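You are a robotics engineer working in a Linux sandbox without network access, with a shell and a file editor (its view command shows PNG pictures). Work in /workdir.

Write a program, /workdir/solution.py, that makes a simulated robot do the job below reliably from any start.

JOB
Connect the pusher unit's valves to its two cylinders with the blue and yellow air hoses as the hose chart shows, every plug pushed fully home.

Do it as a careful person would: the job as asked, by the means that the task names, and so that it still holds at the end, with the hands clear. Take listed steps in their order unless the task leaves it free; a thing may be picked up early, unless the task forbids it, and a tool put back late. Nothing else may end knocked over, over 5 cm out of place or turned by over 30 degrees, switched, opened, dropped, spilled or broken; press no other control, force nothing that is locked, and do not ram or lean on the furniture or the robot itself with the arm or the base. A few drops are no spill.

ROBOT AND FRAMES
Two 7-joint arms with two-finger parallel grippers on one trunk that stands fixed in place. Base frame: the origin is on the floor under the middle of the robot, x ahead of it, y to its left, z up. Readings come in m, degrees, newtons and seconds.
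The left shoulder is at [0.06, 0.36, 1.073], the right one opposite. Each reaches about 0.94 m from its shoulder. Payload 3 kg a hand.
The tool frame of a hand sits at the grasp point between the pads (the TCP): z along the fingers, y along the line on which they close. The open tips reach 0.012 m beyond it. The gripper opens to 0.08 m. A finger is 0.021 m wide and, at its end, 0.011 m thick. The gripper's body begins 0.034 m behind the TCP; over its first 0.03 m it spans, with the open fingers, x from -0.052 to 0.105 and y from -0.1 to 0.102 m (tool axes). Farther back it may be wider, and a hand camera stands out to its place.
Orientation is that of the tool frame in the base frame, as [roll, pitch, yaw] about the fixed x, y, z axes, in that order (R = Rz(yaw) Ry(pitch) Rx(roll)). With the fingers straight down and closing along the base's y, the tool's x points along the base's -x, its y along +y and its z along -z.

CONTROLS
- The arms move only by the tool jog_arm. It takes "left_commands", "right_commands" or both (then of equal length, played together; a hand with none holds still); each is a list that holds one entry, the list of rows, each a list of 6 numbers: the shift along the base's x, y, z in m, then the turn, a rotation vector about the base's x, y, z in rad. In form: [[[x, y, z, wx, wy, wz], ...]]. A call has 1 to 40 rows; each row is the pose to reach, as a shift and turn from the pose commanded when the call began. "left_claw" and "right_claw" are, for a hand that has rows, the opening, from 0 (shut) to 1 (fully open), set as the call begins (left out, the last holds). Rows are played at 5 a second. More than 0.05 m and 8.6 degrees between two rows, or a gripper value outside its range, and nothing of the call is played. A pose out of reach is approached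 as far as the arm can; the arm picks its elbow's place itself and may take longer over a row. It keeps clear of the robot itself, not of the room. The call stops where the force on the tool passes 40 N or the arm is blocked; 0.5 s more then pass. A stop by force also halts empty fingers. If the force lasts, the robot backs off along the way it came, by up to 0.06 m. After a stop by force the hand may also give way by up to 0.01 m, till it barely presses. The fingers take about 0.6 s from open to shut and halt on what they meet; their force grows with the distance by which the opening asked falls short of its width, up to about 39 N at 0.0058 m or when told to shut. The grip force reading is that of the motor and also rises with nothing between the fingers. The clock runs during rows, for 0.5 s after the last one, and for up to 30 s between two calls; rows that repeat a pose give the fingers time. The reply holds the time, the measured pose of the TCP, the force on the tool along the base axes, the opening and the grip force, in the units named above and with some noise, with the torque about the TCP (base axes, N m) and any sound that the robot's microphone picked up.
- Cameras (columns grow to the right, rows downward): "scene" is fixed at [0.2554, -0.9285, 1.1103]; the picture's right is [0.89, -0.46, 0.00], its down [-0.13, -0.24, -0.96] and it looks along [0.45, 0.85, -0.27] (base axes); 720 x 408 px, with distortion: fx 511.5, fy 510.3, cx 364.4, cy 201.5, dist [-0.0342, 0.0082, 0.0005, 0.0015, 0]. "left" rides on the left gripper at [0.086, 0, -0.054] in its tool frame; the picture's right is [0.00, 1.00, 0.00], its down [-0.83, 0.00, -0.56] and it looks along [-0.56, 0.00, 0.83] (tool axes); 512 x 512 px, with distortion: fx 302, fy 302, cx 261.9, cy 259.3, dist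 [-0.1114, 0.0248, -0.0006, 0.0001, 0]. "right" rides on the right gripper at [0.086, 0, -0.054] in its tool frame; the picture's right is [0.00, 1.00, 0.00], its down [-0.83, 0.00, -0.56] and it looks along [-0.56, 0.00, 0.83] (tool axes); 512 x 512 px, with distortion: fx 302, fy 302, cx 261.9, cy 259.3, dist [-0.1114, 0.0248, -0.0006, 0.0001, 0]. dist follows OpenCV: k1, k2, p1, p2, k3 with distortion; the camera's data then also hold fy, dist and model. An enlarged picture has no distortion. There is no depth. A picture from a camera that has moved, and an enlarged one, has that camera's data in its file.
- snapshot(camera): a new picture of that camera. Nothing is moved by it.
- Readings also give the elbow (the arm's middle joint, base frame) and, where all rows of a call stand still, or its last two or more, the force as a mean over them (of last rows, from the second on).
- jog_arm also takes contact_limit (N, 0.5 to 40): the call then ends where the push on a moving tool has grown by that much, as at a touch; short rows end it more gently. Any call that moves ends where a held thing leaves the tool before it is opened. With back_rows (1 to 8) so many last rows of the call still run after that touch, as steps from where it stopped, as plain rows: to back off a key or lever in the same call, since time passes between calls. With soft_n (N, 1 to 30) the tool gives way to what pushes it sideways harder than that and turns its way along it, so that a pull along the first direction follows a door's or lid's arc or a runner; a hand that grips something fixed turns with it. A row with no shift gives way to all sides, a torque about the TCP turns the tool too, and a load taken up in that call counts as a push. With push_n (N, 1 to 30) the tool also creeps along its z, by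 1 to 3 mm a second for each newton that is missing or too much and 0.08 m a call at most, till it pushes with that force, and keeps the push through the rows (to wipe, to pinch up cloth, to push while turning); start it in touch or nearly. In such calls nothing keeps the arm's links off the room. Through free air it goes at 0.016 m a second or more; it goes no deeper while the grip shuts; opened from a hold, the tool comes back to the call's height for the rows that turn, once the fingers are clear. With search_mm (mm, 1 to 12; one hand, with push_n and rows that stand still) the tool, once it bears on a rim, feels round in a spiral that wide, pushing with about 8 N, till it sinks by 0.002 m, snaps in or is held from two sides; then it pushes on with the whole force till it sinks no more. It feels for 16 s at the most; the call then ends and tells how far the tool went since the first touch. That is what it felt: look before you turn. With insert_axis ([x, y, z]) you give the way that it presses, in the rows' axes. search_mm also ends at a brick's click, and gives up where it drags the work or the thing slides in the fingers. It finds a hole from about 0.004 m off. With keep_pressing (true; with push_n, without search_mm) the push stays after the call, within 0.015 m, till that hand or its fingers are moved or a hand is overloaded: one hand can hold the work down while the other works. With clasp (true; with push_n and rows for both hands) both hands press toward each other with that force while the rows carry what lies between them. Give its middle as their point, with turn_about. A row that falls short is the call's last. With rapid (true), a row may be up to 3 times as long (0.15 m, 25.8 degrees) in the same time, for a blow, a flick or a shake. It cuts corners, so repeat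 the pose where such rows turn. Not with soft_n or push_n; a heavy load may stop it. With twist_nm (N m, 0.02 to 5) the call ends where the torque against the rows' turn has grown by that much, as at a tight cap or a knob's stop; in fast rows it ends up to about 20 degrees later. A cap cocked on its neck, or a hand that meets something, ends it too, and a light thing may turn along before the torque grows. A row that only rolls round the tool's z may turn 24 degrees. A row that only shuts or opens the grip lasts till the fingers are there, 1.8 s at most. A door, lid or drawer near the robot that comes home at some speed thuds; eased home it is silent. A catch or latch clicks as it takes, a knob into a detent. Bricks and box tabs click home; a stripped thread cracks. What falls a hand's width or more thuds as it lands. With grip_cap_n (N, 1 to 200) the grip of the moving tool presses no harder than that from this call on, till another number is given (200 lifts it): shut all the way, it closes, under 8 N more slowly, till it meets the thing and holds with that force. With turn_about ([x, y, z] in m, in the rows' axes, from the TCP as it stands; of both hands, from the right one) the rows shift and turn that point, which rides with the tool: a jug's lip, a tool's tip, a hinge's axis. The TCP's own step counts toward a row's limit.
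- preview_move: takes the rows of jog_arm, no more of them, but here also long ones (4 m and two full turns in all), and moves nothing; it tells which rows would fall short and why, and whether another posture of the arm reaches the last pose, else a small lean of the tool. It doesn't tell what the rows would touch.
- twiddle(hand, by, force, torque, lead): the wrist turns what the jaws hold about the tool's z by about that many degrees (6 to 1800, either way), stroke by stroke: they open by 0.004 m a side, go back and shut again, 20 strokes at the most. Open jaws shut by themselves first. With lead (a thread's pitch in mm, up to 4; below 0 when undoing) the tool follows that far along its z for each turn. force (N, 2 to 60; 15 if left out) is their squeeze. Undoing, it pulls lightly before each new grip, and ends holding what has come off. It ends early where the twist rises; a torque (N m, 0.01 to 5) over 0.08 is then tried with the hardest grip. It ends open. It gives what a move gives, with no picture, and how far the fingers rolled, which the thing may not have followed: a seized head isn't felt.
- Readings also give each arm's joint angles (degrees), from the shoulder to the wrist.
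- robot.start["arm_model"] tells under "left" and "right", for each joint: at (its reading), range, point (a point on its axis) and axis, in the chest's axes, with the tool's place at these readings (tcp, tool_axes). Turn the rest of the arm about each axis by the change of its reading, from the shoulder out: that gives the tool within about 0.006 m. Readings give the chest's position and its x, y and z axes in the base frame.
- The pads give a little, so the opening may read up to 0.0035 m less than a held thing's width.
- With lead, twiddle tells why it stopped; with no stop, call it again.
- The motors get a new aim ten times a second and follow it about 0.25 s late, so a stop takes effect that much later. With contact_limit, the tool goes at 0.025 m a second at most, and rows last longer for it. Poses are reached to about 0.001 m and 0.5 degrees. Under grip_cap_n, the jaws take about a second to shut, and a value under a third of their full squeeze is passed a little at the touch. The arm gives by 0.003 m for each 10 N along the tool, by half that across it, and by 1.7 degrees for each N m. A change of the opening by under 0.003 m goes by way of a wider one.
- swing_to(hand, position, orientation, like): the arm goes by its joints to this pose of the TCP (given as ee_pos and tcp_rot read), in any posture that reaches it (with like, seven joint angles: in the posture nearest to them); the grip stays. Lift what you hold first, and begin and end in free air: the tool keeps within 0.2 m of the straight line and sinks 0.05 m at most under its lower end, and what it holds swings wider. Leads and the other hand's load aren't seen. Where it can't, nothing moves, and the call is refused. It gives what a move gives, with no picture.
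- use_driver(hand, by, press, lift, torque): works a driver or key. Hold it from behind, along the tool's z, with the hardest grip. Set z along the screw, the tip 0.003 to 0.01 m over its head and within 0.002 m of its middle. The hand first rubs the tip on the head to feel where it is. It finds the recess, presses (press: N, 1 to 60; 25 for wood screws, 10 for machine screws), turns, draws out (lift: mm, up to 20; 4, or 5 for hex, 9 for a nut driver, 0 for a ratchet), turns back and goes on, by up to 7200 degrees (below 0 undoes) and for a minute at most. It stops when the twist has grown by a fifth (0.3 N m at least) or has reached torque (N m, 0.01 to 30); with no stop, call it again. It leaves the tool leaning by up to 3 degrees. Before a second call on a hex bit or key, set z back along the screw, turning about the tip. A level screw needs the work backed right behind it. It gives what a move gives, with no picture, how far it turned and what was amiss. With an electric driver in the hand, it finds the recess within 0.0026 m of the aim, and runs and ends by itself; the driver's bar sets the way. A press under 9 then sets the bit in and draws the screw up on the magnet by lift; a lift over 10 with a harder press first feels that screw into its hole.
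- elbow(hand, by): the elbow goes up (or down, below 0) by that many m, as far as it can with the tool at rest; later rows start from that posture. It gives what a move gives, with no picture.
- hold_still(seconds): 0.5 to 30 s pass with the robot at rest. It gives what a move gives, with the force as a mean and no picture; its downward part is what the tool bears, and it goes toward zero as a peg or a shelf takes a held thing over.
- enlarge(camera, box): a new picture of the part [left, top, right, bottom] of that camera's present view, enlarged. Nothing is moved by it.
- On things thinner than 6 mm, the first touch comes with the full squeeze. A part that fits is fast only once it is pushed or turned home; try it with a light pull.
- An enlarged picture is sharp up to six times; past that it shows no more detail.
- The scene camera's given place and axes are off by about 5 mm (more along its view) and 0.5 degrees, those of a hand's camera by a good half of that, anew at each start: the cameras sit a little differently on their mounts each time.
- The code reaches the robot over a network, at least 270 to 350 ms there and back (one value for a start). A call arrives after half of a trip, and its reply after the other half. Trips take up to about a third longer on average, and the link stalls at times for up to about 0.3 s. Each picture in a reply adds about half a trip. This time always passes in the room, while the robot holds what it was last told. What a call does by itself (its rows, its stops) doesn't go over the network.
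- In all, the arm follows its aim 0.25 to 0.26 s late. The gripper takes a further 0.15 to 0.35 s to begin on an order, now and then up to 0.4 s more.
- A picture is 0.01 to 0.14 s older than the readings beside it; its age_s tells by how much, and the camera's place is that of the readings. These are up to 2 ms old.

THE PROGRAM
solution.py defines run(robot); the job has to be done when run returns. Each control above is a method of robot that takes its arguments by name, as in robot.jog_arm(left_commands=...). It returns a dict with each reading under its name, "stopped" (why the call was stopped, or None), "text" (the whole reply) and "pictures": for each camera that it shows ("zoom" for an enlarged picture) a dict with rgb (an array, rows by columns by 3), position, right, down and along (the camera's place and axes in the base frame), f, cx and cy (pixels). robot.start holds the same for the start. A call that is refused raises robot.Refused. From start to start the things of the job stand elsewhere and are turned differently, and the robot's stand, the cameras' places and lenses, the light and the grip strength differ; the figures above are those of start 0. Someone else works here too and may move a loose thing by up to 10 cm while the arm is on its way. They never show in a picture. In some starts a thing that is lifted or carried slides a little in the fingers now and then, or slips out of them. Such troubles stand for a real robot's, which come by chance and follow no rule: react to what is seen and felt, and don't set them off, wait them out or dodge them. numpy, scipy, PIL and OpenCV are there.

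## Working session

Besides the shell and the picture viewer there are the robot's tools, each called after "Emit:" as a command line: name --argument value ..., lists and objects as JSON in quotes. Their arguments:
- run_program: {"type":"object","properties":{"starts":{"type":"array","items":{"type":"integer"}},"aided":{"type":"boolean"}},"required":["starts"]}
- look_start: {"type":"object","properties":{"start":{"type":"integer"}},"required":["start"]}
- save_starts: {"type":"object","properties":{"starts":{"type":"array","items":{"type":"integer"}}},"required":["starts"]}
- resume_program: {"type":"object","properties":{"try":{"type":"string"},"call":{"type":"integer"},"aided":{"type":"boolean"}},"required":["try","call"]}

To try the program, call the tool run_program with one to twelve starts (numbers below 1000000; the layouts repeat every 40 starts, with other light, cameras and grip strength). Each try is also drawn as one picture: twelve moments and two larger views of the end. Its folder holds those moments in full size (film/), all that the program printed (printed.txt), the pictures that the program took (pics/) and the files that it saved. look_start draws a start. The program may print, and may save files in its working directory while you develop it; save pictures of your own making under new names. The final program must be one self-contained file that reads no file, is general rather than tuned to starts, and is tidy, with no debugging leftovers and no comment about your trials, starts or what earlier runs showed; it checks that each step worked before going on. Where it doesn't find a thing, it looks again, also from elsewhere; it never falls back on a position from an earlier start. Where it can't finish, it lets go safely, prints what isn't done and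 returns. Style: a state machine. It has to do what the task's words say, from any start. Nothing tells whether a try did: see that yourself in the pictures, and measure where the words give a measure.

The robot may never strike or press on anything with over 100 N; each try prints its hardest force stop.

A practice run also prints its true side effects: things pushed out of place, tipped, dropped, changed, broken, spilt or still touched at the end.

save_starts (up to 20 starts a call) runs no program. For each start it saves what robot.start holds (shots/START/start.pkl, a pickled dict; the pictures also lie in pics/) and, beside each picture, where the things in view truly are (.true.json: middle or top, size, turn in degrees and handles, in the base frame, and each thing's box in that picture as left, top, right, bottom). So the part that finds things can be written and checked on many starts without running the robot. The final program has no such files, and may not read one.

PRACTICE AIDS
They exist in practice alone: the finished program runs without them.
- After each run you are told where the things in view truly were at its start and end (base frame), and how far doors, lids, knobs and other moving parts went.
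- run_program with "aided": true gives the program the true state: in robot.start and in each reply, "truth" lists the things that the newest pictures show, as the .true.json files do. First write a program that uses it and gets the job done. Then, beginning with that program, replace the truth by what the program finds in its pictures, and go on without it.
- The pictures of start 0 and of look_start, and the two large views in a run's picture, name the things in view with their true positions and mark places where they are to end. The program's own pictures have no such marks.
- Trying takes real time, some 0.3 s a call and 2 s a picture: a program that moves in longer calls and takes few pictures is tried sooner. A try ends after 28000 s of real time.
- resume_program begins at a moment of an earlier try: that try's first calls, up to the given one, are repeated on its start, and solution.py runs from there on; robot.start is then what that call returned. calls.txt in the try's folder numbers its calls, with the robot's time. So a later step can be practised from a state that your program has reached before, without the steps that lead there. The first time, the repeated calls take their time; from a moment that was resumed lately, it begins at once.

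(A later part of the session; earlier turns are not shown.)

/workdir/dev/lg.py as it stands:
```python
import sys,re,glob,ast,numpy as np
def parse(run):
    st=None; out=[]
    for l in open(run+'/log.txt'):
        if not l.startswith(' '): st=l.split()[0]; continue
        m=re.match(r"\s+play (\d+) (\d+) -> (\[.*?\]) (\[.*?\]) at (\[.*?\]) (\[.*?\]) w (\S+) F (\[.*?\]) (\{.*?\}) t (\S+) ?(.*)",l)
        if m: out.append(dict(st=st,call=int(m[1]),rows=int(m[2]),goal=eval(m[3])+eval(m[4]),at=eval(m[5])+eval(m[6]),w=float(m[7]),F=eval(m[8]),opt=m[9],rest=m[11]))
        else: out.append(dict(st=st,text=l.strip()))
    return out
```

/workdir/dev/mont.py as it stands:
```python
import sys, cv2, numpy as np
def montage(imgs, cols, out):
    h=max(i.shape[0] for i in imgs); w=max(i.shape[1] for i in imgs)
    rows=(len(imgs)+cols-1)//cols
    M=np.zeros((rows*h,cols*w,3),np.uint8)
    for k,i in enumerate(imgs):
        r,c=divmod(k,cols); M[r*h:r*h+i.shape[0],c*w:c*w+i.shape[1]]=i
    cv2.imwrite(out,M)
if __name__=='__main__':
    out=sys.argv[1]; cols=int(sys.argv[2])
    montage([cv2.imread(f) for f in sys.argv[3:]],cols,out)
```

```bash
cd /workdir && cat src/b_view.py src/b2_hoses.py
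```

```text
# ---------------------------------------------------------------- pictures

class View:
    """A picture of the hand camera, with the camera's frame and the tool's."""

    def __init__(self, picture, camera, tool):
        self.rgb = np.asarray(picture["rgb"])
        self.camera, self.tool = camera, tool
        self.K = np.array([[picture["f"], 0, picture["cx"]],
                           [0, picture.get("fy", picture["f"]), picture["cy"]], [0, 0, 1.0]])
        self.dist = np.array(picture.get("dist", np.zeros(5)), float)
        self.masks = None
        self.clear = np.ones(self.rgb.shape[:2], np.float32)

    def project(self, points, camera=None):
        c = (camera or self.camera).inner(points)
        depth = np.maximum(c[..., 2], 1e-3)
        x, y = c[..., 0] / depth, c[..., 1] / depth
        r2 = np.minimum(x * x + y * y, 3.0)
        k1, k2, p1, p2, k3 = self.dist
        g = 1 + r2 * (k1 + r2 * (k2 + r2 * k3))
        u = x * g + 2 * p1 * x * y + p2 * (r2 + 2 * x * x)
        v = y * g + p1 * (r2 + 2 * y * y) + 2 * p2 * x * y
        return np.stack([self.K[0, 0] * u + self.K[0, 2], self.K[1, 1] * v + self.K[1, 2]], -1)

    def rays(self, pixels):
        flat = cv2.undistortPointsIter(np.asarray(pixels, float).reshape(-1, 1, 2), self.K, self.dist,
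                                       None, None, (cv2.TERM_CRITERIA_COUNT, 20, 0)).reshape(-1, 2)
        return np.c_[flat, np.ones(len(flat))] @ self.camera.R.T

    def pixel_size(self, point):
        return self.camera.inner(point)[..., 2] / self.K[0, 0]

    def hide_hand(self, opening):
        """Marks the pixels that the hand's own fingers and body cover."""
        half = opening / 2
        parts = [box_corners((-0.03, 0.022), (y, y + 0.04), (-0.045, -0.032)) for y in np.arange(-0.1, 0.1, 0.04)]
        for side in (-1, 1):
            pad = box_corners((-0.012, 0.012), (side * (half - 0.002), side * (half + 0.014)), (-0.008, 0.014))
            root = box_corners((-0.012, 0.012), (side * (half + 0.002), side * (half + 0.028)), (-0.036, -0.02))
            parts.append(np.r_[pad, root])
        for part in parts:
            outline = cv2.convexHull(np.round(self.project(self.tool.outer(part))).astype(np.int32))
            cv2.fillConvexPoly(self.clear, outline, 0.0)

    def classify(self, gains):
        """How blue and how yellow each pixel is, from 0 to 1, once the colour cast is taken out."""
        rgb = cv2.GaussianBlur(self.rgb.astype(np.float32), (0, 0), 0.6) * gains.astype(np.float32)
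        r, g, b = rgb[..., 0], rgb[..., 1], rgb[..., 2]
        light = rgb.max(-1) + 12.0
        blue = (b - 0.7 * g - 0.3 * r) / light
        yellow = np.minimum(r - b, 3 * (r - 0.85 * g)) / light
        self.masks = [np.clip((blue - 0.06) / 0.26, 0, 1), np.clip((yellow - 0.08) / 0.32, 0, 1)]

    def greenness(self):
        """How green each pixel is, whatever the light's colour; 0 on the hoses and the hand."""
        r, g, b = np.moveaxis(cv2.blur(self.rgb.astype(np.float32), (3, 3)) + 3.0, -1, 0)
        return np.log(g * g / (r * b)) * (np.maximum(*self.masks) < 0.3) * self.clear


def sample(image, pixels):
    """The image's values at these pixels, interpolated; 0 outside it."""
    pixels = np.asarray(pixels, np.float32)
    flat = pixels.reshape(-1, 2)
    padded = np.zeros(((len(flat) // 512 + 1) * 512, 2), np.float32)
    padded[:len(flat)] = flat
    values = cv2.remap(image, padded.reshape(-1, 512, 2), None, cv2.INTER_LINEAR)
    return values.reshape((-1,) + image.shape[2:])[:len(flat)].reshape(pixels.shape[:-1] + image.shape[2:])


def colour_gains(view):
    """Channel gains that bring the green table, the commonest greenish thing in view, to its own colour."""
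    rgb = cv2.blur(view.rgb.astype(np.float32), (5, 5))[view.clear > 0] + 1.0
    green = np.log(rgb[:, 1] ** 2 / (rgb[:, 0] * rgb[:, 2]))
    table = (green > 0.2) & (np.abs(np.log(rgb[:, 0] / rgb[:, 2])) < 0.5)
    if table.mean() < 0.05:
        return np.ones(3)
    colour = np.median(rgb[table] / rgb[table, 1:2], axis=0)
    cast = np.sqrt(colour[2] / colour[0] / 1.05)
    return np.array([cast, 1.0, 1.0 / cast])


# ---------------------------------------------------------------- finding the unit

def round_spots(view):
    """Middles, diameters and colours of the small round blue and yellow spots."""
    spots = []
    for colour in (BLUE, YELLOW):
        mask = ((view.masks[colour] > 0.5) & (view.clear > 0)).astype(np.uint8)
        for contour in cv2.findContours(mask, cv2.RETR_EXTERNAL, cv2.CHAIN_APPROX_NONE)[0]:
            hull = cv2.convexHull(contour)
            m = cv2.moments(hull)
            _, radius = cv2.minEnclosingCircle(hull)
            if m["m00"] > 12 and m["m00"] > 0.4 * np.pi * radius ** 2:
                spots.append((m["m10"] / m["m00"], m["m01"] / m["m00"], 2 * radius + 1, colour))
    return np.array(spots).reshape(-1, 4)


def find_port_row(view):
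    """The unit's frame from one picture: the level row of rings with the right colours, gaps and sizes."""
    spots = round_spots(view)
    if len(spots) < 5:
        return None
    rays = view.rays(spots[:, :2])
    drop = rays[:, :2] / np.maximum(-rays[:, 2:], 1e-3)
    places = np.array([port_place(name) for name in PORTS])
    colours = np.array([colour for _, colour in PORTS.values()])
    best, best_score = None, 4.0
    for i, j in combinations(np.argsort(-drop[:, 1]), 2):
        across = drop[i] - drop[j]
        yaw = np.degrees(np.arctan2(-across[0], across[1]))
        for a, b in combinations(range(len(places)), 2):
            height = (places[a, 1] - places[b, 1]) / max(np.linalg.norm(across), 1e-6)
            if spots[i, 3] != colours[a] or spots[j, 3] != colours[b] or b - a < 3 or not 0.1 < height < 0.7:
                continue
            axes = turn("z", yaw)
            unit = Frame(view.camera.p + np.r_[drop[i], -1.0] * height - axes @ places[a], axes)
            points = unit.outer(places)
            size = 2 * RING_R / view.pixel_size(points)
            miss = np.linalg.norm(view.project(points)[:, None] - spots[:, :2], axis=2) / size[:, None]
            alike = (spots[:, 3] == colours[:, None]) & (np.abs(spots[:, 2] / size[:, None] - 1) < 0.35)
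            score = np.where(alike, np.clip(1 - (miss / 0.35) ** 2, 0, 1), 0).max(1).sum()
            if score > best_score:
                best, best_score = unit, score
    return best


def ring_middle(view, unit, name):
    """The pixel at the middle of a port's ring, from the ring's outer edge; None unless it is all in sight."""
    angles = np.linspace(0, 2 * np.pi, 48, endpoint=False)
    spokes = np.c_[0 * angles, np.cos(angles), np.sin(angles)]
    radii = np.linspace(0.7, 1.35, 40)
    middle = port_place(name)
    spots = round_spots(view)
    spots = spots[spots[:, 3] == PORTS[name][1]]
    expected = view.project(unit.outer(middle))
    if not len(spots):
        return None
    found = spots[np.argmin(np.linalg.norm(spots[:, :2] - expected, axis=1)), :2]
    if np.linalg.norm(found - expected) * view.pixel_size(unit.outer(middle)) > 0.012:
        return None
    lines = view.project(unit.outer(middle + RING_R * radii[None, :, None] * spokes[:, None])) - expected
    rim = view.project(unit.outer(middle + RING_R * spokes)) - expected
    for _ in range(3):
        if sample(view.clear, found + lines).min() < 0.5:
            return None
        inside = sample(view.masks[PORTS[name][1]], found + lines)
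        reach = radii[0] + inside.mean(1) * (radii[-1] - radii[0])
        found = found + 2 * ((reach - reach.mean())[:, None] * rim).mean(0)
    return found if np.abs(reach - 1).max() < 0.3 and reach.std() < 0.08 else None


def calibrate(sightings, unit):
    """Fits the unit's frame and the camera's mounting error to sightings (view, port, pixel) of the rings."""
    def frames(q):
        return (Frame(unit.p + q[:3], unit.R @ turn("z", np.degrees(q[3]))),
                Frame(q[4:7], Rotation.from_rotvec(q[7:10]).as_matrix()))

    def misses(q):
        fitted, error = frames(q)
        pixels = [(view.project(fitted.outer(port_place(name)), view.camera @ error) - pixel) * 302 / view.K[0, 0]
                  for view, name, pixel in sightings]
        return np.r_[np.ravel(pixels), q[4:7] / 0.03, q[7:10] / 0.1]

    fit = least_squares(misses, np.zeros(10), loss="soft_l1", f_scale=0.3, x_scale=0.01)
    return frames(fit.x) + (np.median(np.abs(fit.fun[:-6])),)


# ---------------------------------------------------------------- finding plugs

@dataclass
class Plug:
    """front is the middle of the barrel's front face; heading and pitch (degrees) point to the stem's tip."""
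    colour: int
    front: np.ndarray
    heading: float
    pitch: float = 0.0
    quality: float = 0.0
    port: str = None

    @property
    def frame(self):
        return Frame(self.front, turn("z", self.heading) @ turn("y", -self.pitch))

    def along(self, distance):
        return self.front + np.multiply.outer(distance, direction(self.heading, self.pitch))

    def moved(self, motion):
        axis = motion.R @ direction(self.heading, self.pitch)
        return Plug(self.colour, motion.outer(self.front), np.degrees(np.arctan2(axis[1], axis[0])),
                    np.degrees(np.arcsin(np.clip(axis[2], -1, 1))), self.quality)


def barrel_outline(view, plug, count=56):
    """Points on the barrel's outline in this view, in the plug's frame, and the outward normals in the picture."""
    angles = np.linspace(0, 2 * np.pi, 32, endpoint=False)
    rims = np.concatenate([np.c_[np.full(32, -back), radius * np.cos(angles), radius * np.sin(angles)]
                           for back, radius in ((0, BARREL_R), (SHOULDER, BARREL_R), (BARREL, NECK_R))])
    pixels = view.project(plug.frame.outer(rims))
    hull = cv2.convexHull(pixels.astype(np.float32), returnPoints=False).ravel()
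    hull = np.r_[hull, hull[0]]
    run = np.r_[0, np.cumsum(np.linalg.norm(np.diff(pixels[hull], axis=0), axis=1))]
    stations = (np.arange(count) + 0.5) / count * run[-1]
    points = np.stack([np.interp(stations, run, rims[hull, k]) for k in range(3)], -1)
    edge = view.project(plug.frame.outer(points))
    tangent = np.roll(edge, -1, 0) - np.roll(edge, 1, 0)
    normals = tangent[:, ::-1] * [1, -1] / (np.linalg.norm(tangent, axis=1, keepdims=True) + 1e-9)
    return points, normals * np.sign(((edge - edge.mean(0)) * normals).sum())


def outline_contrast(views, plug, places, axes, band):
    """For each trial pose near the plug's: how much more colour lies just inside its outline than just outside."""
    total, weight = np.zeros(len(places)), 1e-6
    for view in views:
        points, normals = barrel_outline(view, plug)
        seen = sample(view.clear, view.project(plug.frame.outer(points))) > 0.99
        if seen.mean() < 0.5:
            continue
        pixels = view.project(places[:, None] + np.einsum("bij,nj->bni", axes, points[seen]))
        reach = max(band / view.pixel_size(plug.front), 2.0)
        for share in (0.3, 0.65, 1.0):
            offset = share * reach * normals[seen]
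            mask = view.masks[plug.colour]
            total += (sample(mask, pixels - offset) - sample(mask, pixels + offset)).sum(1)
            weight += seen.sum()
    return total / weight


def fit_plug(views, plug, spread, band=0.003, rounds=7, trials=160):
    """Moves the plug till its outline fits the views. spread: how far to search along, across and up (m),
    and in heading and pitch (degrees)."""
    rng = np.random.default_rng(0)
    pivot = SHOULDER / 2
    root = np.diag(np.array(spread, float))
    for k in range(rounds):
        noise = rng.standard_normal((trials // 2, 5)) @ root
        steps = np.r_[noise, -noise]
        angles = np.c_[-plug.pitch - steps[:, 4], plug.heading + steps[:, 3]]
        axes = Rotation.from_euler("yz", angles, degrees=True).as_matrix()
        middles = plug.along(-pivot) + steps[:, :3] @ turn("z", plug.heading).T
        contrast = outline_contrast(views, plug, middles + pivot * axes[:, :, 0], axes, band * 0.87 ** k)
        elite = steps[np.argsort(-contrast)[:trials // 8]]
        step = elite.mean(0)
        root = np.r_[elite - step, 0.7 * step[None].repeat(len(elite), 0)] / np.sqrt(len(elite))
        root = np.linalg.qr(root, mode="r")
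        middle = plug.along(-pivot) + turn("z", plug.heading) @ step[:3]
        heading, pitch = wrap(plug.heading + step[3]), plug.pitch + step[4]
        plug = Plug(plug.colour, middle + pivot * direction(heading, pitch), heading, pitch)
    plug.quality = outline_contrast(views, plug, plug.front[None], plug.frame.R[None], band)[0]
    return plug


def fit_held_plug(view, plug):
    """How a plug sits between the fingers, seen from behind: sideways, up and in pitch, by its outline's edges."""
    points, normals = barrel_outline(view, plug, 72)
    rgb = cv2.GaussianBlur(view.rgb.astype(np.float32), (0, 0), 1.0)
    inward = normals / view.pixel_size(plug.front)
    pivot = np.array([-SHOULDER / 2, 0, 0])
    best = np.zeros(3)
    for scale in (1.0, 0.3):
        steps = best + scale * box_corners(np.linspace(-0.0024, 0.0024, 13), np.linspace(-0.005, 0.005, 31),
                                           np.linspace(-15, 15, 21))
        axes = Rotation.from_euler("y", -steps[:, 2:], degrees=True).as_matrix()
        moved = np.einsum("bij,nj->bni", axes, points - pivot) + pivot + np.c_[0 * steps[:, 0], steps[:, :2]][:, None]
        pixels = view.project(plug.frame.outer(moved))
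        inner, outer = (sample(rgb, pixels + side * 0.0004 * scale ** 0.5 * inward) for side in (-1, 1))
        edge = np.linalg.norm(inner - outer, axis=-1) / (np.linalg.norm(inner + outer, axis=-1) / 2 + 30)
        coloured = sample(view.masks[plug.colour], pixels - 0.0012 * inward)
        score = (np.tanh(edge / 0.35) * (0.3 + 0.7 * coloured)).mean(1)
        k = np.argmax(score - 8 * np.abs(steps[:, 1]) - 0.003 * np.abs(steps[:, 2]))
        best = steps[k]
    middle = plug.frame.outer(pivot + [0, *best[:2]])
    pitch = plug.pitch + best[2]
    return Plug(plug.colour, middle - pivot[0] * direction(plug.heading, pitch), plug.heading, pitch, score[k])


class Volume:
    """For each cell of the space over the table and each colour: how badly a hose there would fit the views."""
    ORIGIN = np.array([-0.32, -0.48, TABLE + TUBE_R])
    CELL = np.array([0.0015, 0.0015, 0.003])
    SHAPE = (232, 640, 30)
    UNSEEN = 0.9

    def __init__(self, views):
        nx, ny, nz = self.SHAPE
        coarse = np.stack(np.meshgrid(np.arange(nx // 4) * 4 + 1.5, np.arange(ny // 4) * 4 + 1.5, [0.0],
                                      indexing="ij"), -1)[:, :, 0]
        total = np.zeros((nz, nx, ny, 3), np.float32)
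        for view in views:
            own = [cv2.GaussianBlur(mask, (0, 0), 1.0) for mask in view.masks]
            costs = [-np.log(0.1 + 0.9 * np.maximum(own[c], 0.35 * own[1 - c])) for c in (BLUE, YELLOW)]
            layers = (np.dstack(costs + [np.ones_like(view.clear)]) * view.clear[..., None]).astype(np.float32)
            for z in range(nz):
                pixels = view.project(self.ORIGIN + (coarse + [0, 0, z]) * self.CELL).astype(np.float32)
                total[z] += cv2.remap(layers, cv2.resize(pixels, (ny, nx)), None, cv2.INTER_LINEAR)
        self.cost = [(total[..., c] + 0.15 * self.UNSEEN) / (total[..., 2] + 0.15) for c in (BLUE, YELLOW)]

    def at(self, colour, points):
        cells = np.round((points - self.ORIGIN) / self.CELL).astype(int)
        kept = np.clip(cells, 0, np.array(self.SHAPE) - 1)
        return np.where((cells == kept).all(-1), self.cost[colour][kept[..., 2], kept[..., 0], kept[..., 1]], 2.3)


def plug_template(heading):
    """Weights around a barrel's front, seen from above: colour on the barrel and its tube, none beside and ahead."""
    ticks = np.arange(-30, 31) * Volume.CELL[0]
    x, y = np.meshgrid(ticks, ticks, indexing="ij")
    c, s, _ = direction(heading)
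    along, across = x * c + y * s, np.abs(y * c - x * s)
    parts = [(0.45, -0.022, -0.002, 0.003, 0.006), (0.35, -0.028, -0.001, 0, 0.003), (0.2, -0.042, -0.032, 0, 0.002),
             (-0.35, -0.024, 0, 0.0095, 0.0125), (-0.35, 0.004, 0.011, 0, 0.006), (-0.2, -0.041, -0.034, 0.0055, 0.009)]
    template = np.zeros(x.shape, np.float32)
    for weight, back, ahead, inner, outer in parts:
        part = (along > back) & (along < ahead) & (across >= inner) & (across < outer)
        template += weight * part / part.sum()
    return template


def filled_ports(views):
    """The ports from which a barrel is seen to stick out."""
    filled = set()
    for name, (_, colour) in PORTS.items():
        barrel = Plug(colour, port_place(name), 0.0).along(np.linspace(-0.008, -0.026, 5))
        seen = np.array([sample(view.clear, view.project(barrel)) for view in views])
        coloured = np.array([sample(view.masks[colour], view.project(barrel)) for view in views])
        if np.median((seen * coloured).sum(0) / (seen.sum(0) + 0.15)) > 0.45:
            filled.add(name)
    return filled


def find_plugs(views, volume, bench, colour):
    """Everything that looks like a plug of this colour, in a port or not, the best first."""
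    headings, levels = np.arange(0, 360, 12), (1, 3, 6, 9)
    templates = [plug_template(heading) for heading in headings]
    match = np.array([[cv2.filter2D(np.exp(-volume.cost[colour][z]), -1, template) for template in templates]
                      for z in levels]).reshape(-1, *Volume.SHAPE[:2])
    best, which = match.max(0), match.argmax(0)
    peaks = np.argwhere((best >= cv2.dilate(best, np.ones((7, 7)))) & (best > 0.42))
    plugs = [Plug(colour, port_place(name), 0.0, quality=1.0, port=name) for name in PORTS
             if PORTS[name][1] == colour and name in bench.filled]
    guesses = []
    places = Volume.ORIGIN[:2] + Volume.CELL[:2] * peaks
    peaks = peaks[(bench.table_margin(places) > -0.008) | (np.abs(places[:, 1]) < 0.3)]
    for i, j in sorted(peaks.tolist(), key=lambda cell: -best[cell[0], cell[1]])[:16]:
        level, k = divmod(which[i, j], len(headings))
        guess = Plug(colour, Volume.ORIGIN + Volume.CELL * [i, j, levels[level] + 0.5], wrap(headings[k]))
        if guess.front[0] < 0.012 and all(np.linalg.norm(guess.along(-0.012) - plug.along(-0.012)) > 0.018
                                          for plug in plugs):
            guesses.append(guess)
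    fits = [fit_plug(views, guess, (0.002, 0.0012, 0.002, 5, 4), rounds=6, trials=128) for guess in guesses]
    for plug in sorted(fits, key=lambda fit: -fit.quality):
        new = all(np.linalg.norm(plug.along(-0.012) - other.along(-0.012)) > 0.009
                  or abs(wrap(plug.heading - other.heading)) > 60 for other in plugs)
        taken = any(other.port and np.linalg.norm(plug.along(-0.012) - other.along(-0.016)) < 0.014 for other in plugs)
        if new and not taken and plug.quality > 0.2:
            plugs.append(plug)
    return plugs


# ---------------------------------------------------------------- following hoses

# A hose is described by evenly spaced nodes. The first four and the last four lie on the plugs.
NODES, LINK = 35, 0.0122
PLUG_NODES = np.array([0.0064, -0.0058, -0.018, -BARREL])       # their places ahead of the barrel's front
GRIP_NODES = (2, NODES - 3)


@dataclass
class Hose:
    """path runs along the tube from the first plug; the second plug is None if it was not found."""
    plugs: tuple
    path: np.ndarray
    cost: float
    doubtful: bool = False      # another pairing of the plugs fits the views nearly as well
    burdens: tuple = ()         # for each crossing: the node, the other hose and the chance that it lies on top

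    @property
    def colour(self):
        return self.plugs[0].colour

    @property
    def ports(self):
        return tuple(plug and plug.port for plug in self.plugs)

    def reversed(self):
        return Hose(self.plugs[::-1], self.path[::-1], self.cost, self.doubtful)

    def contradicts(self, other):
        """Whether the other hose joins just one of this one's plugs to a different plug."""
        if not all(self.plugs + other.plugs):
            return False
        return sum(np.linalg.norm(p.along(-0.012) - q.along(-0.012)) < 0.009
                   for p in self.plugs for q in other.plugs) == 1

    def nodes(self):
        """Where the far part was not seen, it is taken to run straight on."""
        first, second = self.plugs
        onward = self.path[-1] - self.path[-2]
        line = np.r_[first.along(PLUG_NODES[3:]), self.path[1:-1],
                     second.along(PLUG_NODES[3:]) if second else [self.path[-1] + 80 * onward]]
        run = np.r_[0, np.cumsum(np.linalg.norm(np.diff(line, axis=0), axis=1))]
        stations = np.linspace(0, run[-1], NODES - 6) if second else LINK * np.arange(NODES - 3)
        tube = np.stack([np.interp(stations, run, line[:, k]) for k in range(3)], -1)
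        return np.concatenate([first.along(PLUG_NODES[:3]), tube] + ([second.along(PLUG_NODES[2::-1])] if second else []))


TRACE_STEP = 0.006


def best_per_cell(cells, cost, keep):
    """Indices of the cheapest states in each cell, so many at the most."""
    key = np.round(cells).astype(np.int64) @ (1009 ** np.arange(cells.shape[1]))
    order = np.lexsort((cost, key))
    first = np.r_[True, np.diff(key[order]) != 0]
    rank = np.arange(len(order)) - np.maximum.accumulate(np.where(first, np.arange(len(order)), 0))
    return order[rank < keep]


def follow_tube(volume, plug, others):
    """Beam search along the tube: the best way to each of the other plugs at a hose's length, and the best
    way with no plug at its end."""
    bends = np.array([(a, b) for a in (-28, -17, -10, -6, -2.5, 0, 2.5, 6, 10, 17, 28) for b in (-6, 0, 6)], float)
    bend_cost = 0.25 * (bends[:, 0] / 12) ** 2 + 0.06 * (bends[:, 1] / 6) ** 2
    shifts = np.array([[0, y, z] for y in (-0.0015, 0, 0.0015) for z in (-0.002, 0, 0.002)])
    paths = plug.frame.outer(shifts + [-BARREL, 0, 0])[:, None]
    angles = np.tile([plug.heading + 180.0, -0.5 * plug.pitch], (len(paths), 1))
    cost = np.zeros(len(paths))
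    full = round(TUBE / TRACE_STEP)
    hoses, loose = {}, None
    for n in range(1, full + 4):
        parent = np.repeat(np.arange(len(paths)), len(bends))
        angles = (angles[:, None] + bends).reshape(-1, 2)
        points = paths[parent, -1] + TRACE_STEP * direction(angles[:, 0], angles[:, 1])
        lying = points[:, 2] < Volume.ORIGIN[2]
        points[lying, 2], angles[lying, 1] = Volume.ORIGIN[2], 0.0
        cost = ((cost[:, None] + bend_cost).ravel() + volume.at(plug.colour, points)
                + 2.0 * (points[:, 2] - Volume.ORIGIN[2]))
        kept = np.flatnonzero(cost < cost.min() + 9)
        kept = kept[best_per_cell(np.c_[points / [0.002, 0.002, 0.004], angles / [5, 12]][kept], cost[kept], 1)]
        kept = kept[best_per_cell(points[kept, :2] / 0.012, cost[kept], 60)]
        kept = kept[np.argsort(cost[kept])[:500]]
        paths, angles, cost = np.concatenate([paths[parent[kept]], points[kept, None]], 1), angles[kept], cost[kept]
        given_up = cost[0] + 0.55 * (full - n) + 14
        if n <= full and (loose is None or given_up < loose.cost):
            loose = Hose((plug, None), paths[0], given_up)
        if cost[0] > 40:
            break
        if n < full - 3:
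            continue
        for k, other in enumerate(others):
            gap = np.linalg.norm(paths[:, -1] - other.along(-BARREL), axis=1)
            total = (cost * full / n + (gap / 0.004) ** 2 + (wrap(angles[:, 0] - other.heading) / 25) ** 2
                     + ((n - full) * TRACE_STEP / 0.007) ** 2)
            if k not in hoses or total.min() < hoses[k].cost:
                hoses[k] = Hose((plug, other), paths[total.argmin()], total.min())
    return [hose for hose in hoses.values() if hose.cost < 45] + [loose]


def crossings(views, hose, other):
    """Where the hose crosses the other one, and the chance that it lies underneath."""
    lines = [np.stack([np.interp(np.arange(0, NODES - 1, 0.125), np.arange(NODES), axis) for axis in each.nodes().T], -1)
             for each in (hose, other)]
    gaps, nearest = cKDTree(lines[1][:, :2]).query(lines[0][:, :2])
    for i in np.flatnonzero((gaps < 0.003) & (gaps <= minimum_filter1d(gaps, 41))):
        pieces = [line[max(at - 8, 0):at + 9] for line, at in zip(lines, (i, nearest[i]))]
        evidence = (lines[1][nearest[i], 2] - lines[0][i, 2]) / 0.004
        if hose.colour != other.colour:
            covered = [np.mean([(sample(view.masks[1 - each.colour] - view.masks[each.colour], view.project(piece))).max()
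                                for view in views]) for each, piece in zip((hose, other), pieces)]
            evidence += 3 * (covered[0] - covered[1])
        yield i / 8, other, 0.5 + 0.5 * np.tanh(evidence)


def ways_from(volume, plug, plugs, filled):
    """The hoses that may start at this plug. A finished one can only lead to the partner port."""
    finished = [other for other in plugs if other.port and PARTNER[other.port] in filled]
    if not any(plug is other for other in finished):
        return follow_tube(volume, plug, [other for other in plugs
                                          if not any(other is taken for taken in finished + [plug])])
    partners = [other for other in finished if other.port == PARTNER[plug.port]]
    *traced, loose = follow_tube(volume, plug, partners)
    return traced or [Hose((plug, partners[0]), loose.path, 45.0, doubtful=True) if partners else loose]


def find_hoses(views, bench):
    """The two hoses of each colour that explain the views best; fewer if they are not to be seen."""
    volume = Volume(views)
    found = []
    for colour in (BLUE, YELLOW):
        plugs = find_plugs(views, volume, bench, colour)[:14]
        options = [hose for plug in plugs for hose in ways_from(volume, plug, plugs, bench.filled)]
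        for hose in options:
            hose.cost += sum(25 * max(0.6 - (plug.quality if plug else 0.3), 0) for plug in hose.plugs)
        options = [hose for hose in options if hose.cost < 44 or hose.ports[0]]
        choices = [(hose.cost + 55, [hose]) for hose in options]
        for a, b in combinations(options, 2):
            if all(np.linalg.norm(p.along(-0.012) - q.along(-0.012)) > 0.009
                   for p in a.plugs for q in b.plugs if p and q):
                shared = (cKDTree(a.path).query(b.path)[0] < 0.0035).sum()
                choices.append((a.cost + b.cost + 0.4 * shared, [a, b]))
        choices = [(cost - 100 * sum(bool(port) for hose in hoses for port in hose.ports), hoses)
                   for cost, hoses in choices]
        best_cost, best = min(choices, key=lambda choice: choice[0], default=(0, []))
        for hose in best:
            hose.doubtful |= any(hose.contradicts(other) for cost, hoses in choices if cost < best_cost + 7
                                 for other in hoses)
        found += [hose.reversed() if hose.ports[1] and not hose.ports[0] else hose for hose in best]
    for hose in found:
        hose.burdens = [crossing for other in found if other is not hose for crossing in crossings(views, hose, other)]
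    return found


def still_there(view, hose, node):
    """Whether the view shows the hose's colour along the piece around this node."""
    piece = hose.nodes()[max(node - 4, 1):min(node + 5, NODES - 1)]
    pixels = view.project(piece)
    seen = sample(view.clear, pixels) > 0.5
    slack = 2 * int(0.003 / view.pixel_size(piece.mean(0))) + 1
    colour = sample(cv2.dilate(view.masks[hose.colour], np.ones((slack, slack))), pixels[seen])
    return not seen.any() or np.mean(colour > 0.5) > 0.6
```

```bash
cd /workdir && cat dev/t6.py dev/t8.py; ls runs runs/016* | head -80; ls dev
```

```text
# offline rehearsal of the planner with its own hose model
import sys,time,json,pickle; sys.path.insert(0,'/workdir/dev')
import lib as L, numpy as np, cv2, glob
from io_ import *
run='runs/009_start5'; a=mkarm(L,run); V=[a.view(pic(f)) for f in sorted(glob.glob(run+'/pics/*right.png'))[-4:]]
def mkhose(n,colour,ports):
    n=np.c_[n,np.full(len(n),L.TABLE+0.004)]
    def plug(q,port):
        d=q[0]-q[3]; h=np.degrees(np.arctan2(d[1],d[0]))
        return L.Plug(colour,q[2]+0.018*L.direction(h),h,port=port) if not port else L.Plug(colour,L.port_place(port),0.,port=port)
    return L.Hose((plug(n,ports[0]),plug(n[::-1],ports[1])),n[3:-3],0)
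def layout(s):
    T=json.load(open(f'shots/{s}/pics/000_scene.true.json')); T=T if isinstance(T,list) else T['things']
    py=([t['centre'][1] for t in T if t['name']=='guide pillar']+[0.275])[0]
    u=np.array([0.7955,py-0.405]); H=[]
    for i,t in enumerate(T):
        if t['name'].endswith('air hose'):
            p=np.array(T[i+1]['centre'][:2])-u; q=np.array(T[i+2]['centre'][:2])-u; m=np.array(t['centre'][:2])-u
            c=(p+q)/2; mid=c+(m-c)*1.5; tt=np.linspace(-0.04,1.04,L.NODES)[:,None]
            n=p+(q-p)*tt+4*tt*(1-tt)*(mid-c)
            H.append(mkhose(n,0 if 'blue' in t['name'] else 1,(None,None)))
    return u,H
def apply(P,st,rng):
    k=[i for i,h in enumerate(P.hoses) if h is st.hose][0]; lay=P.layout.copy(); ports=[list(p) for p in P.ports]
    L.SLACK_LENGTH=rng.uniform(0.13,0.17)
    if st.kind=='connect':
        y=L.PORTS[st.port][0]; g=st.grip; seated=ports[k][0]
        tr=np.r_[np.linspace([*g[:2],0],[-0.073,y,-g[3]],8)[1:],[[-0.018,y,-g[3]]]]
        n=L.drag(lay[k],np.array([st.node]),tr[None],bool(seated),14)[0]
        lay[k]=n if seated or st.node==2 else n[::-1]; ports[k]=[seated,st.port] if seated else [st.port,None]
    elif st.kind=='shift':
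        tr=np.linspace([*st.grip[:2],0],[*st.goal[:2],st.goal[3]-st.grip[3]],7)[1:]; tr=np.r_[tr,tr[-1:]*[1,1,np.nan]]
        lay[k]=L.drag(lay[k],np.array([st.node]),tr[None],bool(ports[k][0]),7)[0]
    else:
        ln=np.linalg.norm(st.goal[:2]-st.grip[:2])
        for j,line in enumerate(P.layout):
            ah,le=L.beside(st.grip,line); d=np.where((abs(le)<0.0125)&(ah<0),ah+ln+0.009,-1)
            if d.max()>0:
                h=d.argmax(); e=line[h]-d[h]*L.direction(st.grip[3])[:2]
                lay[j]=L.drag(line,np.array([h]),np.linspace([*line[h],np.nan],[*e,np.nan],7)[None,1:],bool(ports[j][0]),0)[0]
    L.SLACK_LENGTH=0.15
    return [mkhose(lay[i],P.hoses[i].colour,ports[i]) for i in range(len(lay))]
def sketch(P,st,sc=350):
    im=np.full((int(0.32*sc),int(0.9*sc),3),235,np.uint8); px=lambda p:(int((0.45-p[1])*sc),int((0.03-p[0])*sc))
    cv2.rectangle(im,px((0.03,0.29)),px((0,-0.29)),(90,90,90),-1); cv2.line(im,px((-0.254,.45)),px((-0.254,-.45)),(0,0,0))
    for h,n in zip(P.hoses,P.layout):
        c=[(200,90,0),(0,170,220)][h.colour]; cv2.polylines(im,[np.array([px(p) for p in n])],False,c,2)
        for a,b in ((1,3),(-2,-4)): cv2.line(im,px(n[a]),px(n[b]),c,5)
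    if st:
        e=st.goal if st.goal is not None else L.port_place(st.port)
        cv2.arrowedLine(im,px(st.grip),px(e),(0,0,255),1,tipLength=0.1); cv2.putText(im,f'{st.kind} {st.worth:.2f} T{P.troubles_now.sum():.2f}',(3,im.shape[0]-4),0,0.4,(0,0,0))
    return im
def rehearse(s,ims=None):
    u,H=layout(s); rng=np.random.default_rng(s); log=''; tid=0
    for it in range(30):
        filled=[p for h in H for p in h.ports if p]
        if len(filled)==8: break
        B=L.Bench(V,np.array([0.06-u[0],-0.36-u[1],0.2975]),set(filled))
        P=L.Planner(B,H,[],rng); st=P.choose(tid)
        if ims is not None: ims.append(sketch(P,st))
        if st is None: log+='!'; break
        tid=0 if st.kind=='connect' else tid+1
        log+=(('2' if st.hose.ports[0] else '1' if st.port in L.VALVES else 'C')+('(%.1f)'%-st.worth if st.worth<-1.3 else '') if st.kind=='connect' else 't' if st.kind=='shift' and st.node not in (2,32) else st.kind[0]); H=apply(P,st,rng)
    return log
if __name__=='__main__':
    ims=[]
    for s in map(int,sys.argv[1:]):
        t=time.time(); print(s,rehearse(s,ims),round(time.time()-t,1),flush=True)
        while len(ims)%6: ims.append(ims[-1]*0)
    montage(ims,6,os.environ.get('OUT','dev/m.png'))
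# fit the hose model to observed steps
import sys,time; sys.path.insert(0,'/workdir/dev')
from logv import *
def steps(runs):
    out=[]
    for run in runs:
        LOG,_=pickle.load(open(run+'/log.pkl','rb')); last=None; pend=None
        bad=set(); n=-1
        for l in open(run+'/log.txt'):
            if l.startswith('   step'): n+=1
            if l.startswith(('set_back','take_back')): bad.add(n)
        n=-1
        for e in LOG:
            if e[0]=='survey':
                last=e
                if pend and n not in bad: out.append((run,n,pend[0],pend[1],hoses(e[2])))
                pend=None
            if e[0]=='step': n+=1; pend=(hoses(last[2]),e)
    return out
def predict(H,st,aloft):
    h=H[st[2]]; line=h.nodes()[:,:2]; g=st[4]; seated=bool(h.ports[0])
    if st[1]=='connect':
        y=L.PORTS[st[6]][0]
        tr=np.r_[np.linspace([*g[:2],0],[-0.073,y,-g[3]],9)[1:],[[-0.018,y,-g[3]]]]
        return L.drag(line,np.array([st[3]]),tr[None],seated,aloft)[0]
    if st[1]=='shift':
        tr=np.linspace([*g[:2],0],[*st[5][:2],st[5][3]-g[3]],5)[1:]; tr=np.r_[tr,tr[-1:]*[1,1,np.nan]]
        return L.drag(line,np.array([st[3]]),tr[None],seated,aloft)[0]
    ln=np.linalg.norm(st[5][:2]-g[:2]); ah,le=L.beside(g,line); d=np.where((abs(le)<0.0125)&(ah<0),ah+ln+0.009,-1)
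    k=d.argmax(); e=line[k]-d[k]*L.direction(g[3])[:2]
    return L.drag(line,np.array([k]),np.linspace([*line[k],np.nan],[*e,np.nan],5)[None,1:],seated,0)[0]
def kind(H,st):
    if st[1]=='shift': return 'plug' if st[3] in (2,32) else 'tube'
    if st[1]=='connect': return 'second' if H[st[2]].ports[0] else 'first'
    return st[1]
def dataset(runs):
    D=[]
    for run,n,H,st,A in steps(runs):
        if st[1]=='reseat' or not all(H[st[2]].plugs): continue
        p=predict(H,st,9); c=[a.nodes()[::s,:2] for a in A if a.colour==H[st[2]].colour and all(a.plugs) for s in (1,-1)]
        if c: D.append((kind(H,st),run,n,H,st,min(c,key=lambda q:np.linalg.norm(q-p,axis=1).mean())))
    return D
if __name__=='__main__':
    D=dataset(sys.argv[1:]); print({k:sum(d[0]==k for d in D) for k in ('plug','tube','rake','first')})
    for lam in (0.11,0.13,0.15,0.18,0.22):
        for pf in (2,4,8):
            L.SLACK_LENGTH,L.PLUG_FRICTION=lam,pf; s=f'{lam} {pf}'
            for k,als in (('plug',(0,7,12)),('tube',(0,7,12)),('rake',(0,)),('first',(9,14,19))):
                s+=' | '+k+' '+' '.join('%4.1f'%(1000*np.mean([min(np.linalg.norm(predict(d[3],d[4],al)-d[5],axis=1).max(),0.1) for d in D if d[0]==k])) for al in als)
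            print(s,flush=True)
runs:
002_start1
004_start0
005_start1
006_start1
007_start13
008_start1
009_start15
009_start19
009_start2
009_start21
009_start36
009_start5
010_start2
011_start19
011_start21
012_start10
012_start11
012_start3
012_start4
012_start6
012_start7
012_start8
012_start9
013_start17
014_start8
015_start10
015_start11
015_start12
015_start14
015_start16
015_start3
015_start4
015_start9
016_start18
016_start20
016_start22
016_start23
016_start24
016_start25
016_start26
016_start27
016_start28
016_start29

runs/016_start18:
calls.txt
film
film.png
log.pkl
log.txt
pics
printed.txt
solution.py

runs/016_start20:
calls.txt
film
film.png
log.pkl
log.txt
pics
printed.txt
solution.py

runs/016_start22:
calls.txt
film
film.png
log.pkl
log.txt
pics
printed.txt
solution.py

runs/016_start23:
calls.txt
film
film.png
log.pkl
base.py
build.sh
cam.py
collect.py
ed.py
exp.py
fitv.py
hook.py
ins.py
ins2.py
io_.py
lg.py
lib.py
logv.py
m.png
m0.png
m1.png
m2.png
mk.sh
mont.py
probe.py
show.py
snd.py
t1.py
t10.py
t11.py
t2.py
t3.py
t4.py
t5.py
t6.py
t7.py
t8.py
t9.py
```

```bash
cd /workdir && for r in runs/016_*; do echo $r; head -1 $r/printed.txt | cut -c1-400; done; OMP_NUM_THREADS=1 python3 dev/logv.py runs/016_start24 0 23
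```

```text
runs/016_start18
Done: 1A to pusher 1 OUT.
runs/016_start20
Plugged in, but not confirmed: the hose from 1A to pusher 1 OUT.
runs/016_start22
Done: 1A to pusher 1 OUT.
runs/016_start23
Done: 1A to pusher 1 OUT.
runs/016_start24
Done: 1A to pusher 1 OUT.
runs/016_start25
Done: 1A to pusher 1 OUT.
runs/016_start26
Done: 1A to pusher 1 OUT.
runs/016_start27
Done: 1A to pusher 1 OUT.
runs/016_start28
Done: 1A to pusher 1 OUT.
runs/016_start29
Plugged in, but not confirmed: the hose from 1A to pusher 1 OUT.
```

View /workdir/dev/m.png

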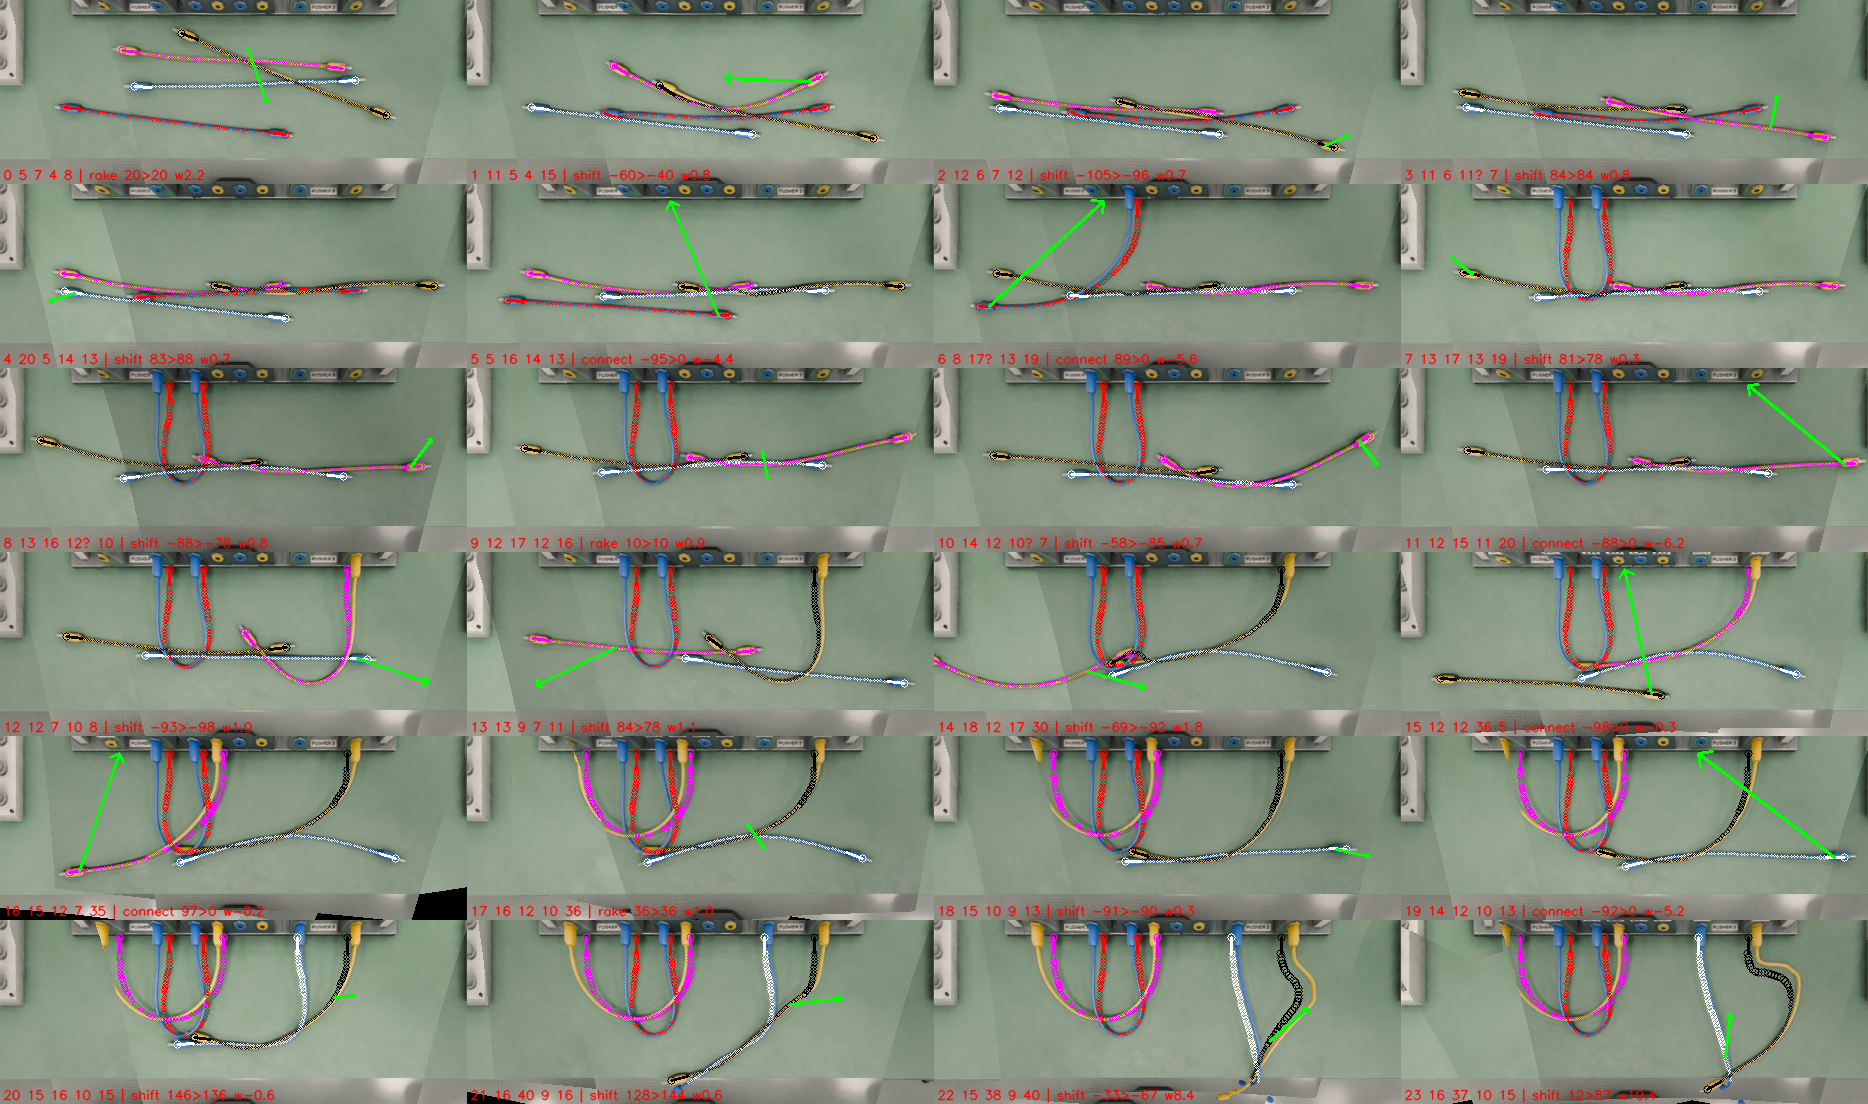

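```bash
cd /workdir && grep -h "play" runs/01[1-6]*/log.txt | sed -e 's/.* t [0-9.]* //' | sed -e 's/[0-9.]\+/N/g' | sort | uniq -c | sort -rn | head -20; for r in runs/016_*; do tail -1 $r/printed.txt | cut -c1-420; done; cat dev/io_.py | head -50
```

```text
   8366  
   2996   
    222 stopped in row N (right hand): the force on the tool changed by as much as was asked; the commanded pose now  
     97 stopped in row N (right hand): the force  
     83 stopped in row N (right hand): the force on the tool changed by as much as was asked; the commanded  
     69 stopped in row N (right hand): the force on the tool changed by as much as was asked; the commanded snap
     66 stopped in row N (right hand): the force on the tool changed by as much as was asked; the commanded pose now l 
     42 stopped in row N (right hand): the force on the tool changed by as much as was asked; the commanded pose now  snap
     34 stopped in row N (right hand): the forc  snap
     27 stopped in row N (right hand): the forc  
     23 stopped in row N (right hand): the force on the tool changed by as much as was asked; the commanded 
      9 stopped in row N (right hand): it sank and bears again, or is held from two sides; the commanded pos snap
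      4 stopped in row N (right hand): the force on the tool passed its limit at N N (the readings are from after th 
      4   snap
      2  thud, thud
      1 stopped in row N (right hand): the force on the tool passed its limit at N N (the readings are from after the 
      1 stopped in row N (right hand): the force on the tool passed its limit at N N (the readings are fro 
      1 stopped in row N (right hand): the force on the tool changed by as much as was asked; the commanded pose now l snap
      1 stopped in row N (right hand): it sank and bears again, or is held from two sides; the commanded pose is now the measured one w: [N, -N, N] right joints allow a turn about the tool's z of: [N, -N] the right tool went since the first touch: [N, N, N] chest position: [N, N, N] chest axes: [[N, N, N], [N, N, N], [N, N, N]] heard: snap stopped in row N (right hand): it sank and bears again, or is held from two sides; the commanded pose is now the measured one snap
      1 stopped in row N (right hand): it sank and bears again, or is held from two sides; the commanded pose is now the measured one w: [N, -N, N] right joints allow a turn about the tool's z of: [N, -N] the right tool went since the first touch: [N, N, N] chest position: [N, -N, N] chest axes: [[N, N, N], [N, N, N], [N, N, N]] heard: snap stopped in row N (right hand): it sank and bears again, or is held from two sides; the commanded pose is now the measured one snap
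 rake 1A 1OUT? rake shift shift rake shift shift 1B 1BACK shift rake 2A 2OUT 2B 2BACK | real 1531
 rake shift shift shift 2BACK shift 1B 1BACK shift 1OUT 1A 2OUT? rake shift shift shift shift 2B shift 2A[test_hold>regr]? | real 1832
 rake shift shift shift shift shift 1A shift shift shift 1B rake 2B 2A 2BACK 1OUT 1BACK 2OUT | real 1566
 rake shift shift 2A shift 2B 2BACK shift rake shift 1A 1OUT 1B 2OUT 1BACK | real 1323
 rake shift shift shift shift 1A 1OUT shift shift rake shift 2BACK shift shift shift? 1B? 1BACK? rake shift 2OUT shift? shift? shift? shift? shift? shift? shift? shift? shift? shift? shift shift shift shift? shift shift 2A? 2B? | real 3352
 rake shift shift shift shift rake shift 2B shift 1B 2A 1BACK 2OUT 2BACK 1A 1OUT | real 1436
 shift rake shift 1B rake shift shift shift 2A shift[grip>set_] shift 2B shift shift 1A rake rake 1OUT[test_hold>with][test_hold>with][test_hold>with][test_hold>with][withdraw>take] shift 1OUT 1BACK rake rake shift shift shift shift shift shift shift shift shift shift shift 2BACK 2OUT | real 2815
 rake shift shift shift shift 1A shift rake 2BACK shift 2B 1OUT shift shift shift shift 2A 2OUT 1B 1BACK | real 1709
 rake shift shift rake 1BACK shift[grip>set_] 2OUT? shift? shift? shift? shift? shift? shift shift shift shift shift shift shift shift shift shift? shift? shift shift 1B shift shift shift shift shift shift shift rake shift shift shift shift 2B 2BACK shift 1A 1OUT 2A | real 3792
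 rake shift shift shift shift 2A 2OUT[inspect>take] 1OUT shift shift? shift? shift? shift??? shift?? shift[approach>set_]? shift? shift? shift? 1A?? shift? 2OUT[inspect>take]??? shift? shift? 2OUT??? 1B?? shift? 1BACK??? | real 3228
import glob,json,pickle,os
import numpy as np, cv2
from mont import montage
def pic(f):
    p=json.load(open(f[:-4]+'.json')); p['rgb']=cv2.imread(f)[...,::-1].copy(); return p
def mkarm(L,run):
    up,uR,ep,eR,mp,mR,g=pickle.load(open(run+'/cal.pkl','rb'))
    a=L.Arm.__new__(L.Arm); a.side='right'; a.work=L.Frame(up,uR); a.camera_error=L.Frame(ep,eR); a.mount=L.Frame(mp,mR); a.gains=g; a.reply={'right_width':0.08}
    return a
def ortho(L,v,img,z,res=0.001,x=(0.02,-0.32),y=(0.45,-0.45)):
    X,Y=np.meshgrid(np.arange(x[0],x[1],-res),np.arange(y[0],y[1],-res),indexing='ij')
    return L.sample(img,v.project(np.stack([X,Y,0*X+z],-1)))
def draw(L,V,H,k=1,x=(0.02,-0.28),y=(0.42,-0.42),res=0.001):
    W=np.array([ortho(L,v,v.clear,L.TABLE+0.003,res,x,y) for v in V])
    I=[ortho(L,v,v.rgb,L.TABLE+0.003,res,x,y) for v in V]
    im=np.zeros_like(I[0])
    for j in [0,3,2,1][-len(V):] if len(V)==4 else range(len(V)): im[W[j]>0.9]=I[j][W[j]>0.9]
    im=im[...,::-1].copy()
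    px=lambda p:(int(round((y[0]-p[1])/res)),int(round((x[0]-p[0])/res)))
    for n,h in enumerate(H):
        col=[(0,0,255),(255,255,255),(255,0,255),(0,0,0)][n%4]
        for p in h.path: cv2.circle(im,px(p),1+int((p[2]-L.TABLE)/0.012),col,1)
        for p in h.plugs:
            if p: cv2.line(im,px(p.along(-0.03)),px(p.front),col,2); cv2.circle(im,px(p.front),4,col,1)
    return im,px
```

```bash
cd /workdir && cat > dev/slip.py <<'E'
import sys,glob; sys.path.insert(0,'dev')
from lg import parse
n=0
for run in sorted(glob.glob('runs/01[1-9]*')):
    try: P=parse(run)
    except Exception as e: print(run,e); continue
    w=None
    for e in P:
        if 'w' in e:
            if e['st'] in('carry','shift','inspect','set_down','line_up') and w is not None:
                n+=1
                if abs(e['w']-w)>0.0015: print(run,e['st'],e['call'],w,e['w'],e['rest'][:90])
            if 'thud' in e['rest']: print(run,e['st'],e['call'],'THUD')
            w=e['w']
        elif e.get('text','').startswith('held') and e['st']=='inspect':
            pass
print(n)
E
python3 dev/slip.py; grep -B3 -A3 "take_back" runs/016_start29/log.txt | cut -c1-220 | head -40
```

```text
runs/011_start19 release 33 THUD
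runs/012_start11 survey 466 THUD
runs/013_start17 [Errno 2] No such file or directory: 'runs/013_start17/log.txt'
runs/014_start8 [Errno 2] No such file or directory: 'runs/014_start8/log.txt'
runs/016_start29 release 211 THUD
1510
   play 146 5 -> [-0.046, -0.115, 0.0204] [0.0, 20.0] at [-0.0461, -0.1148, 0.0208] [0.1, 19.9] w 0.0126 F [0.0, 0.3, 0.0] {'contact_limit': 8} t 418.3  
   view 42 call 147
   held: d [-0.1, 0.5, 0.3] tip [-0.2, 0.5, 1.9] dp 6.9 q 0.67
take_back (call 147)
   play 148 17 -> [-0.2082, -0.2883, 0.035] [-100.7, 20.0] at [-0.2087, -0.2881, 0.0348] [-100.5, 19.8] w 0.0126 F [0.0, -0.2, -1.1] {'contact_limit': 10} t 430.4  
set_down (call 148)
   play 149 16 -> [-0.2087, -0.2881, -0.0185] [-100.5, 19.8] at [-0.2082, -0.2879, -0.0182] [-100.4, 19.8] w 0.0126 F [-0.3, -0.6, 0.4] {'contact_limit': 4} t 434.4  
--
   play 545 5 -> [-0.046, -0.115, 0.0202] [0.0, 20.2] at [-0.0463, -0.1151, 0.0206] [0.2, 20.5] w 0.0126 F [0.0, -0.5, 0.8] {'contact_limit': 8} t 1576.0  
   view 175 call 546
   held: d [-0.1, 0.7, 0.2] tip [-0.2, 0.7, 1.8] dp 6.9 q 0.67
take_back (call 546)
   play 547 17 -> [-0.2081, -0.2718, 0.035] [-95.3, 20.0] at [-0.2078, -0.2708, 0.0356] [-94.9, 20.0] w 0.0126 F [0.0, 1.0, -0.4] {'contact_limit': 10} t 1587.4  
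set_down (call 547)
   play 548 16 -> [-0.2078, -0.2708, -0.0185] [-94.9, 20.0] at [-0.2072, -0.2714, -0.0186] [-94.9, 20.0] w 0.0126 F [0.7, -0.9, 0.4] {'contact_limit': 4} t 1591.5  
```

```bash
cd /workdir && OMP_NUM_THREADS=1 python3 dev/logv.py runs/016_start26 12 35
```

```text
(no output)
```

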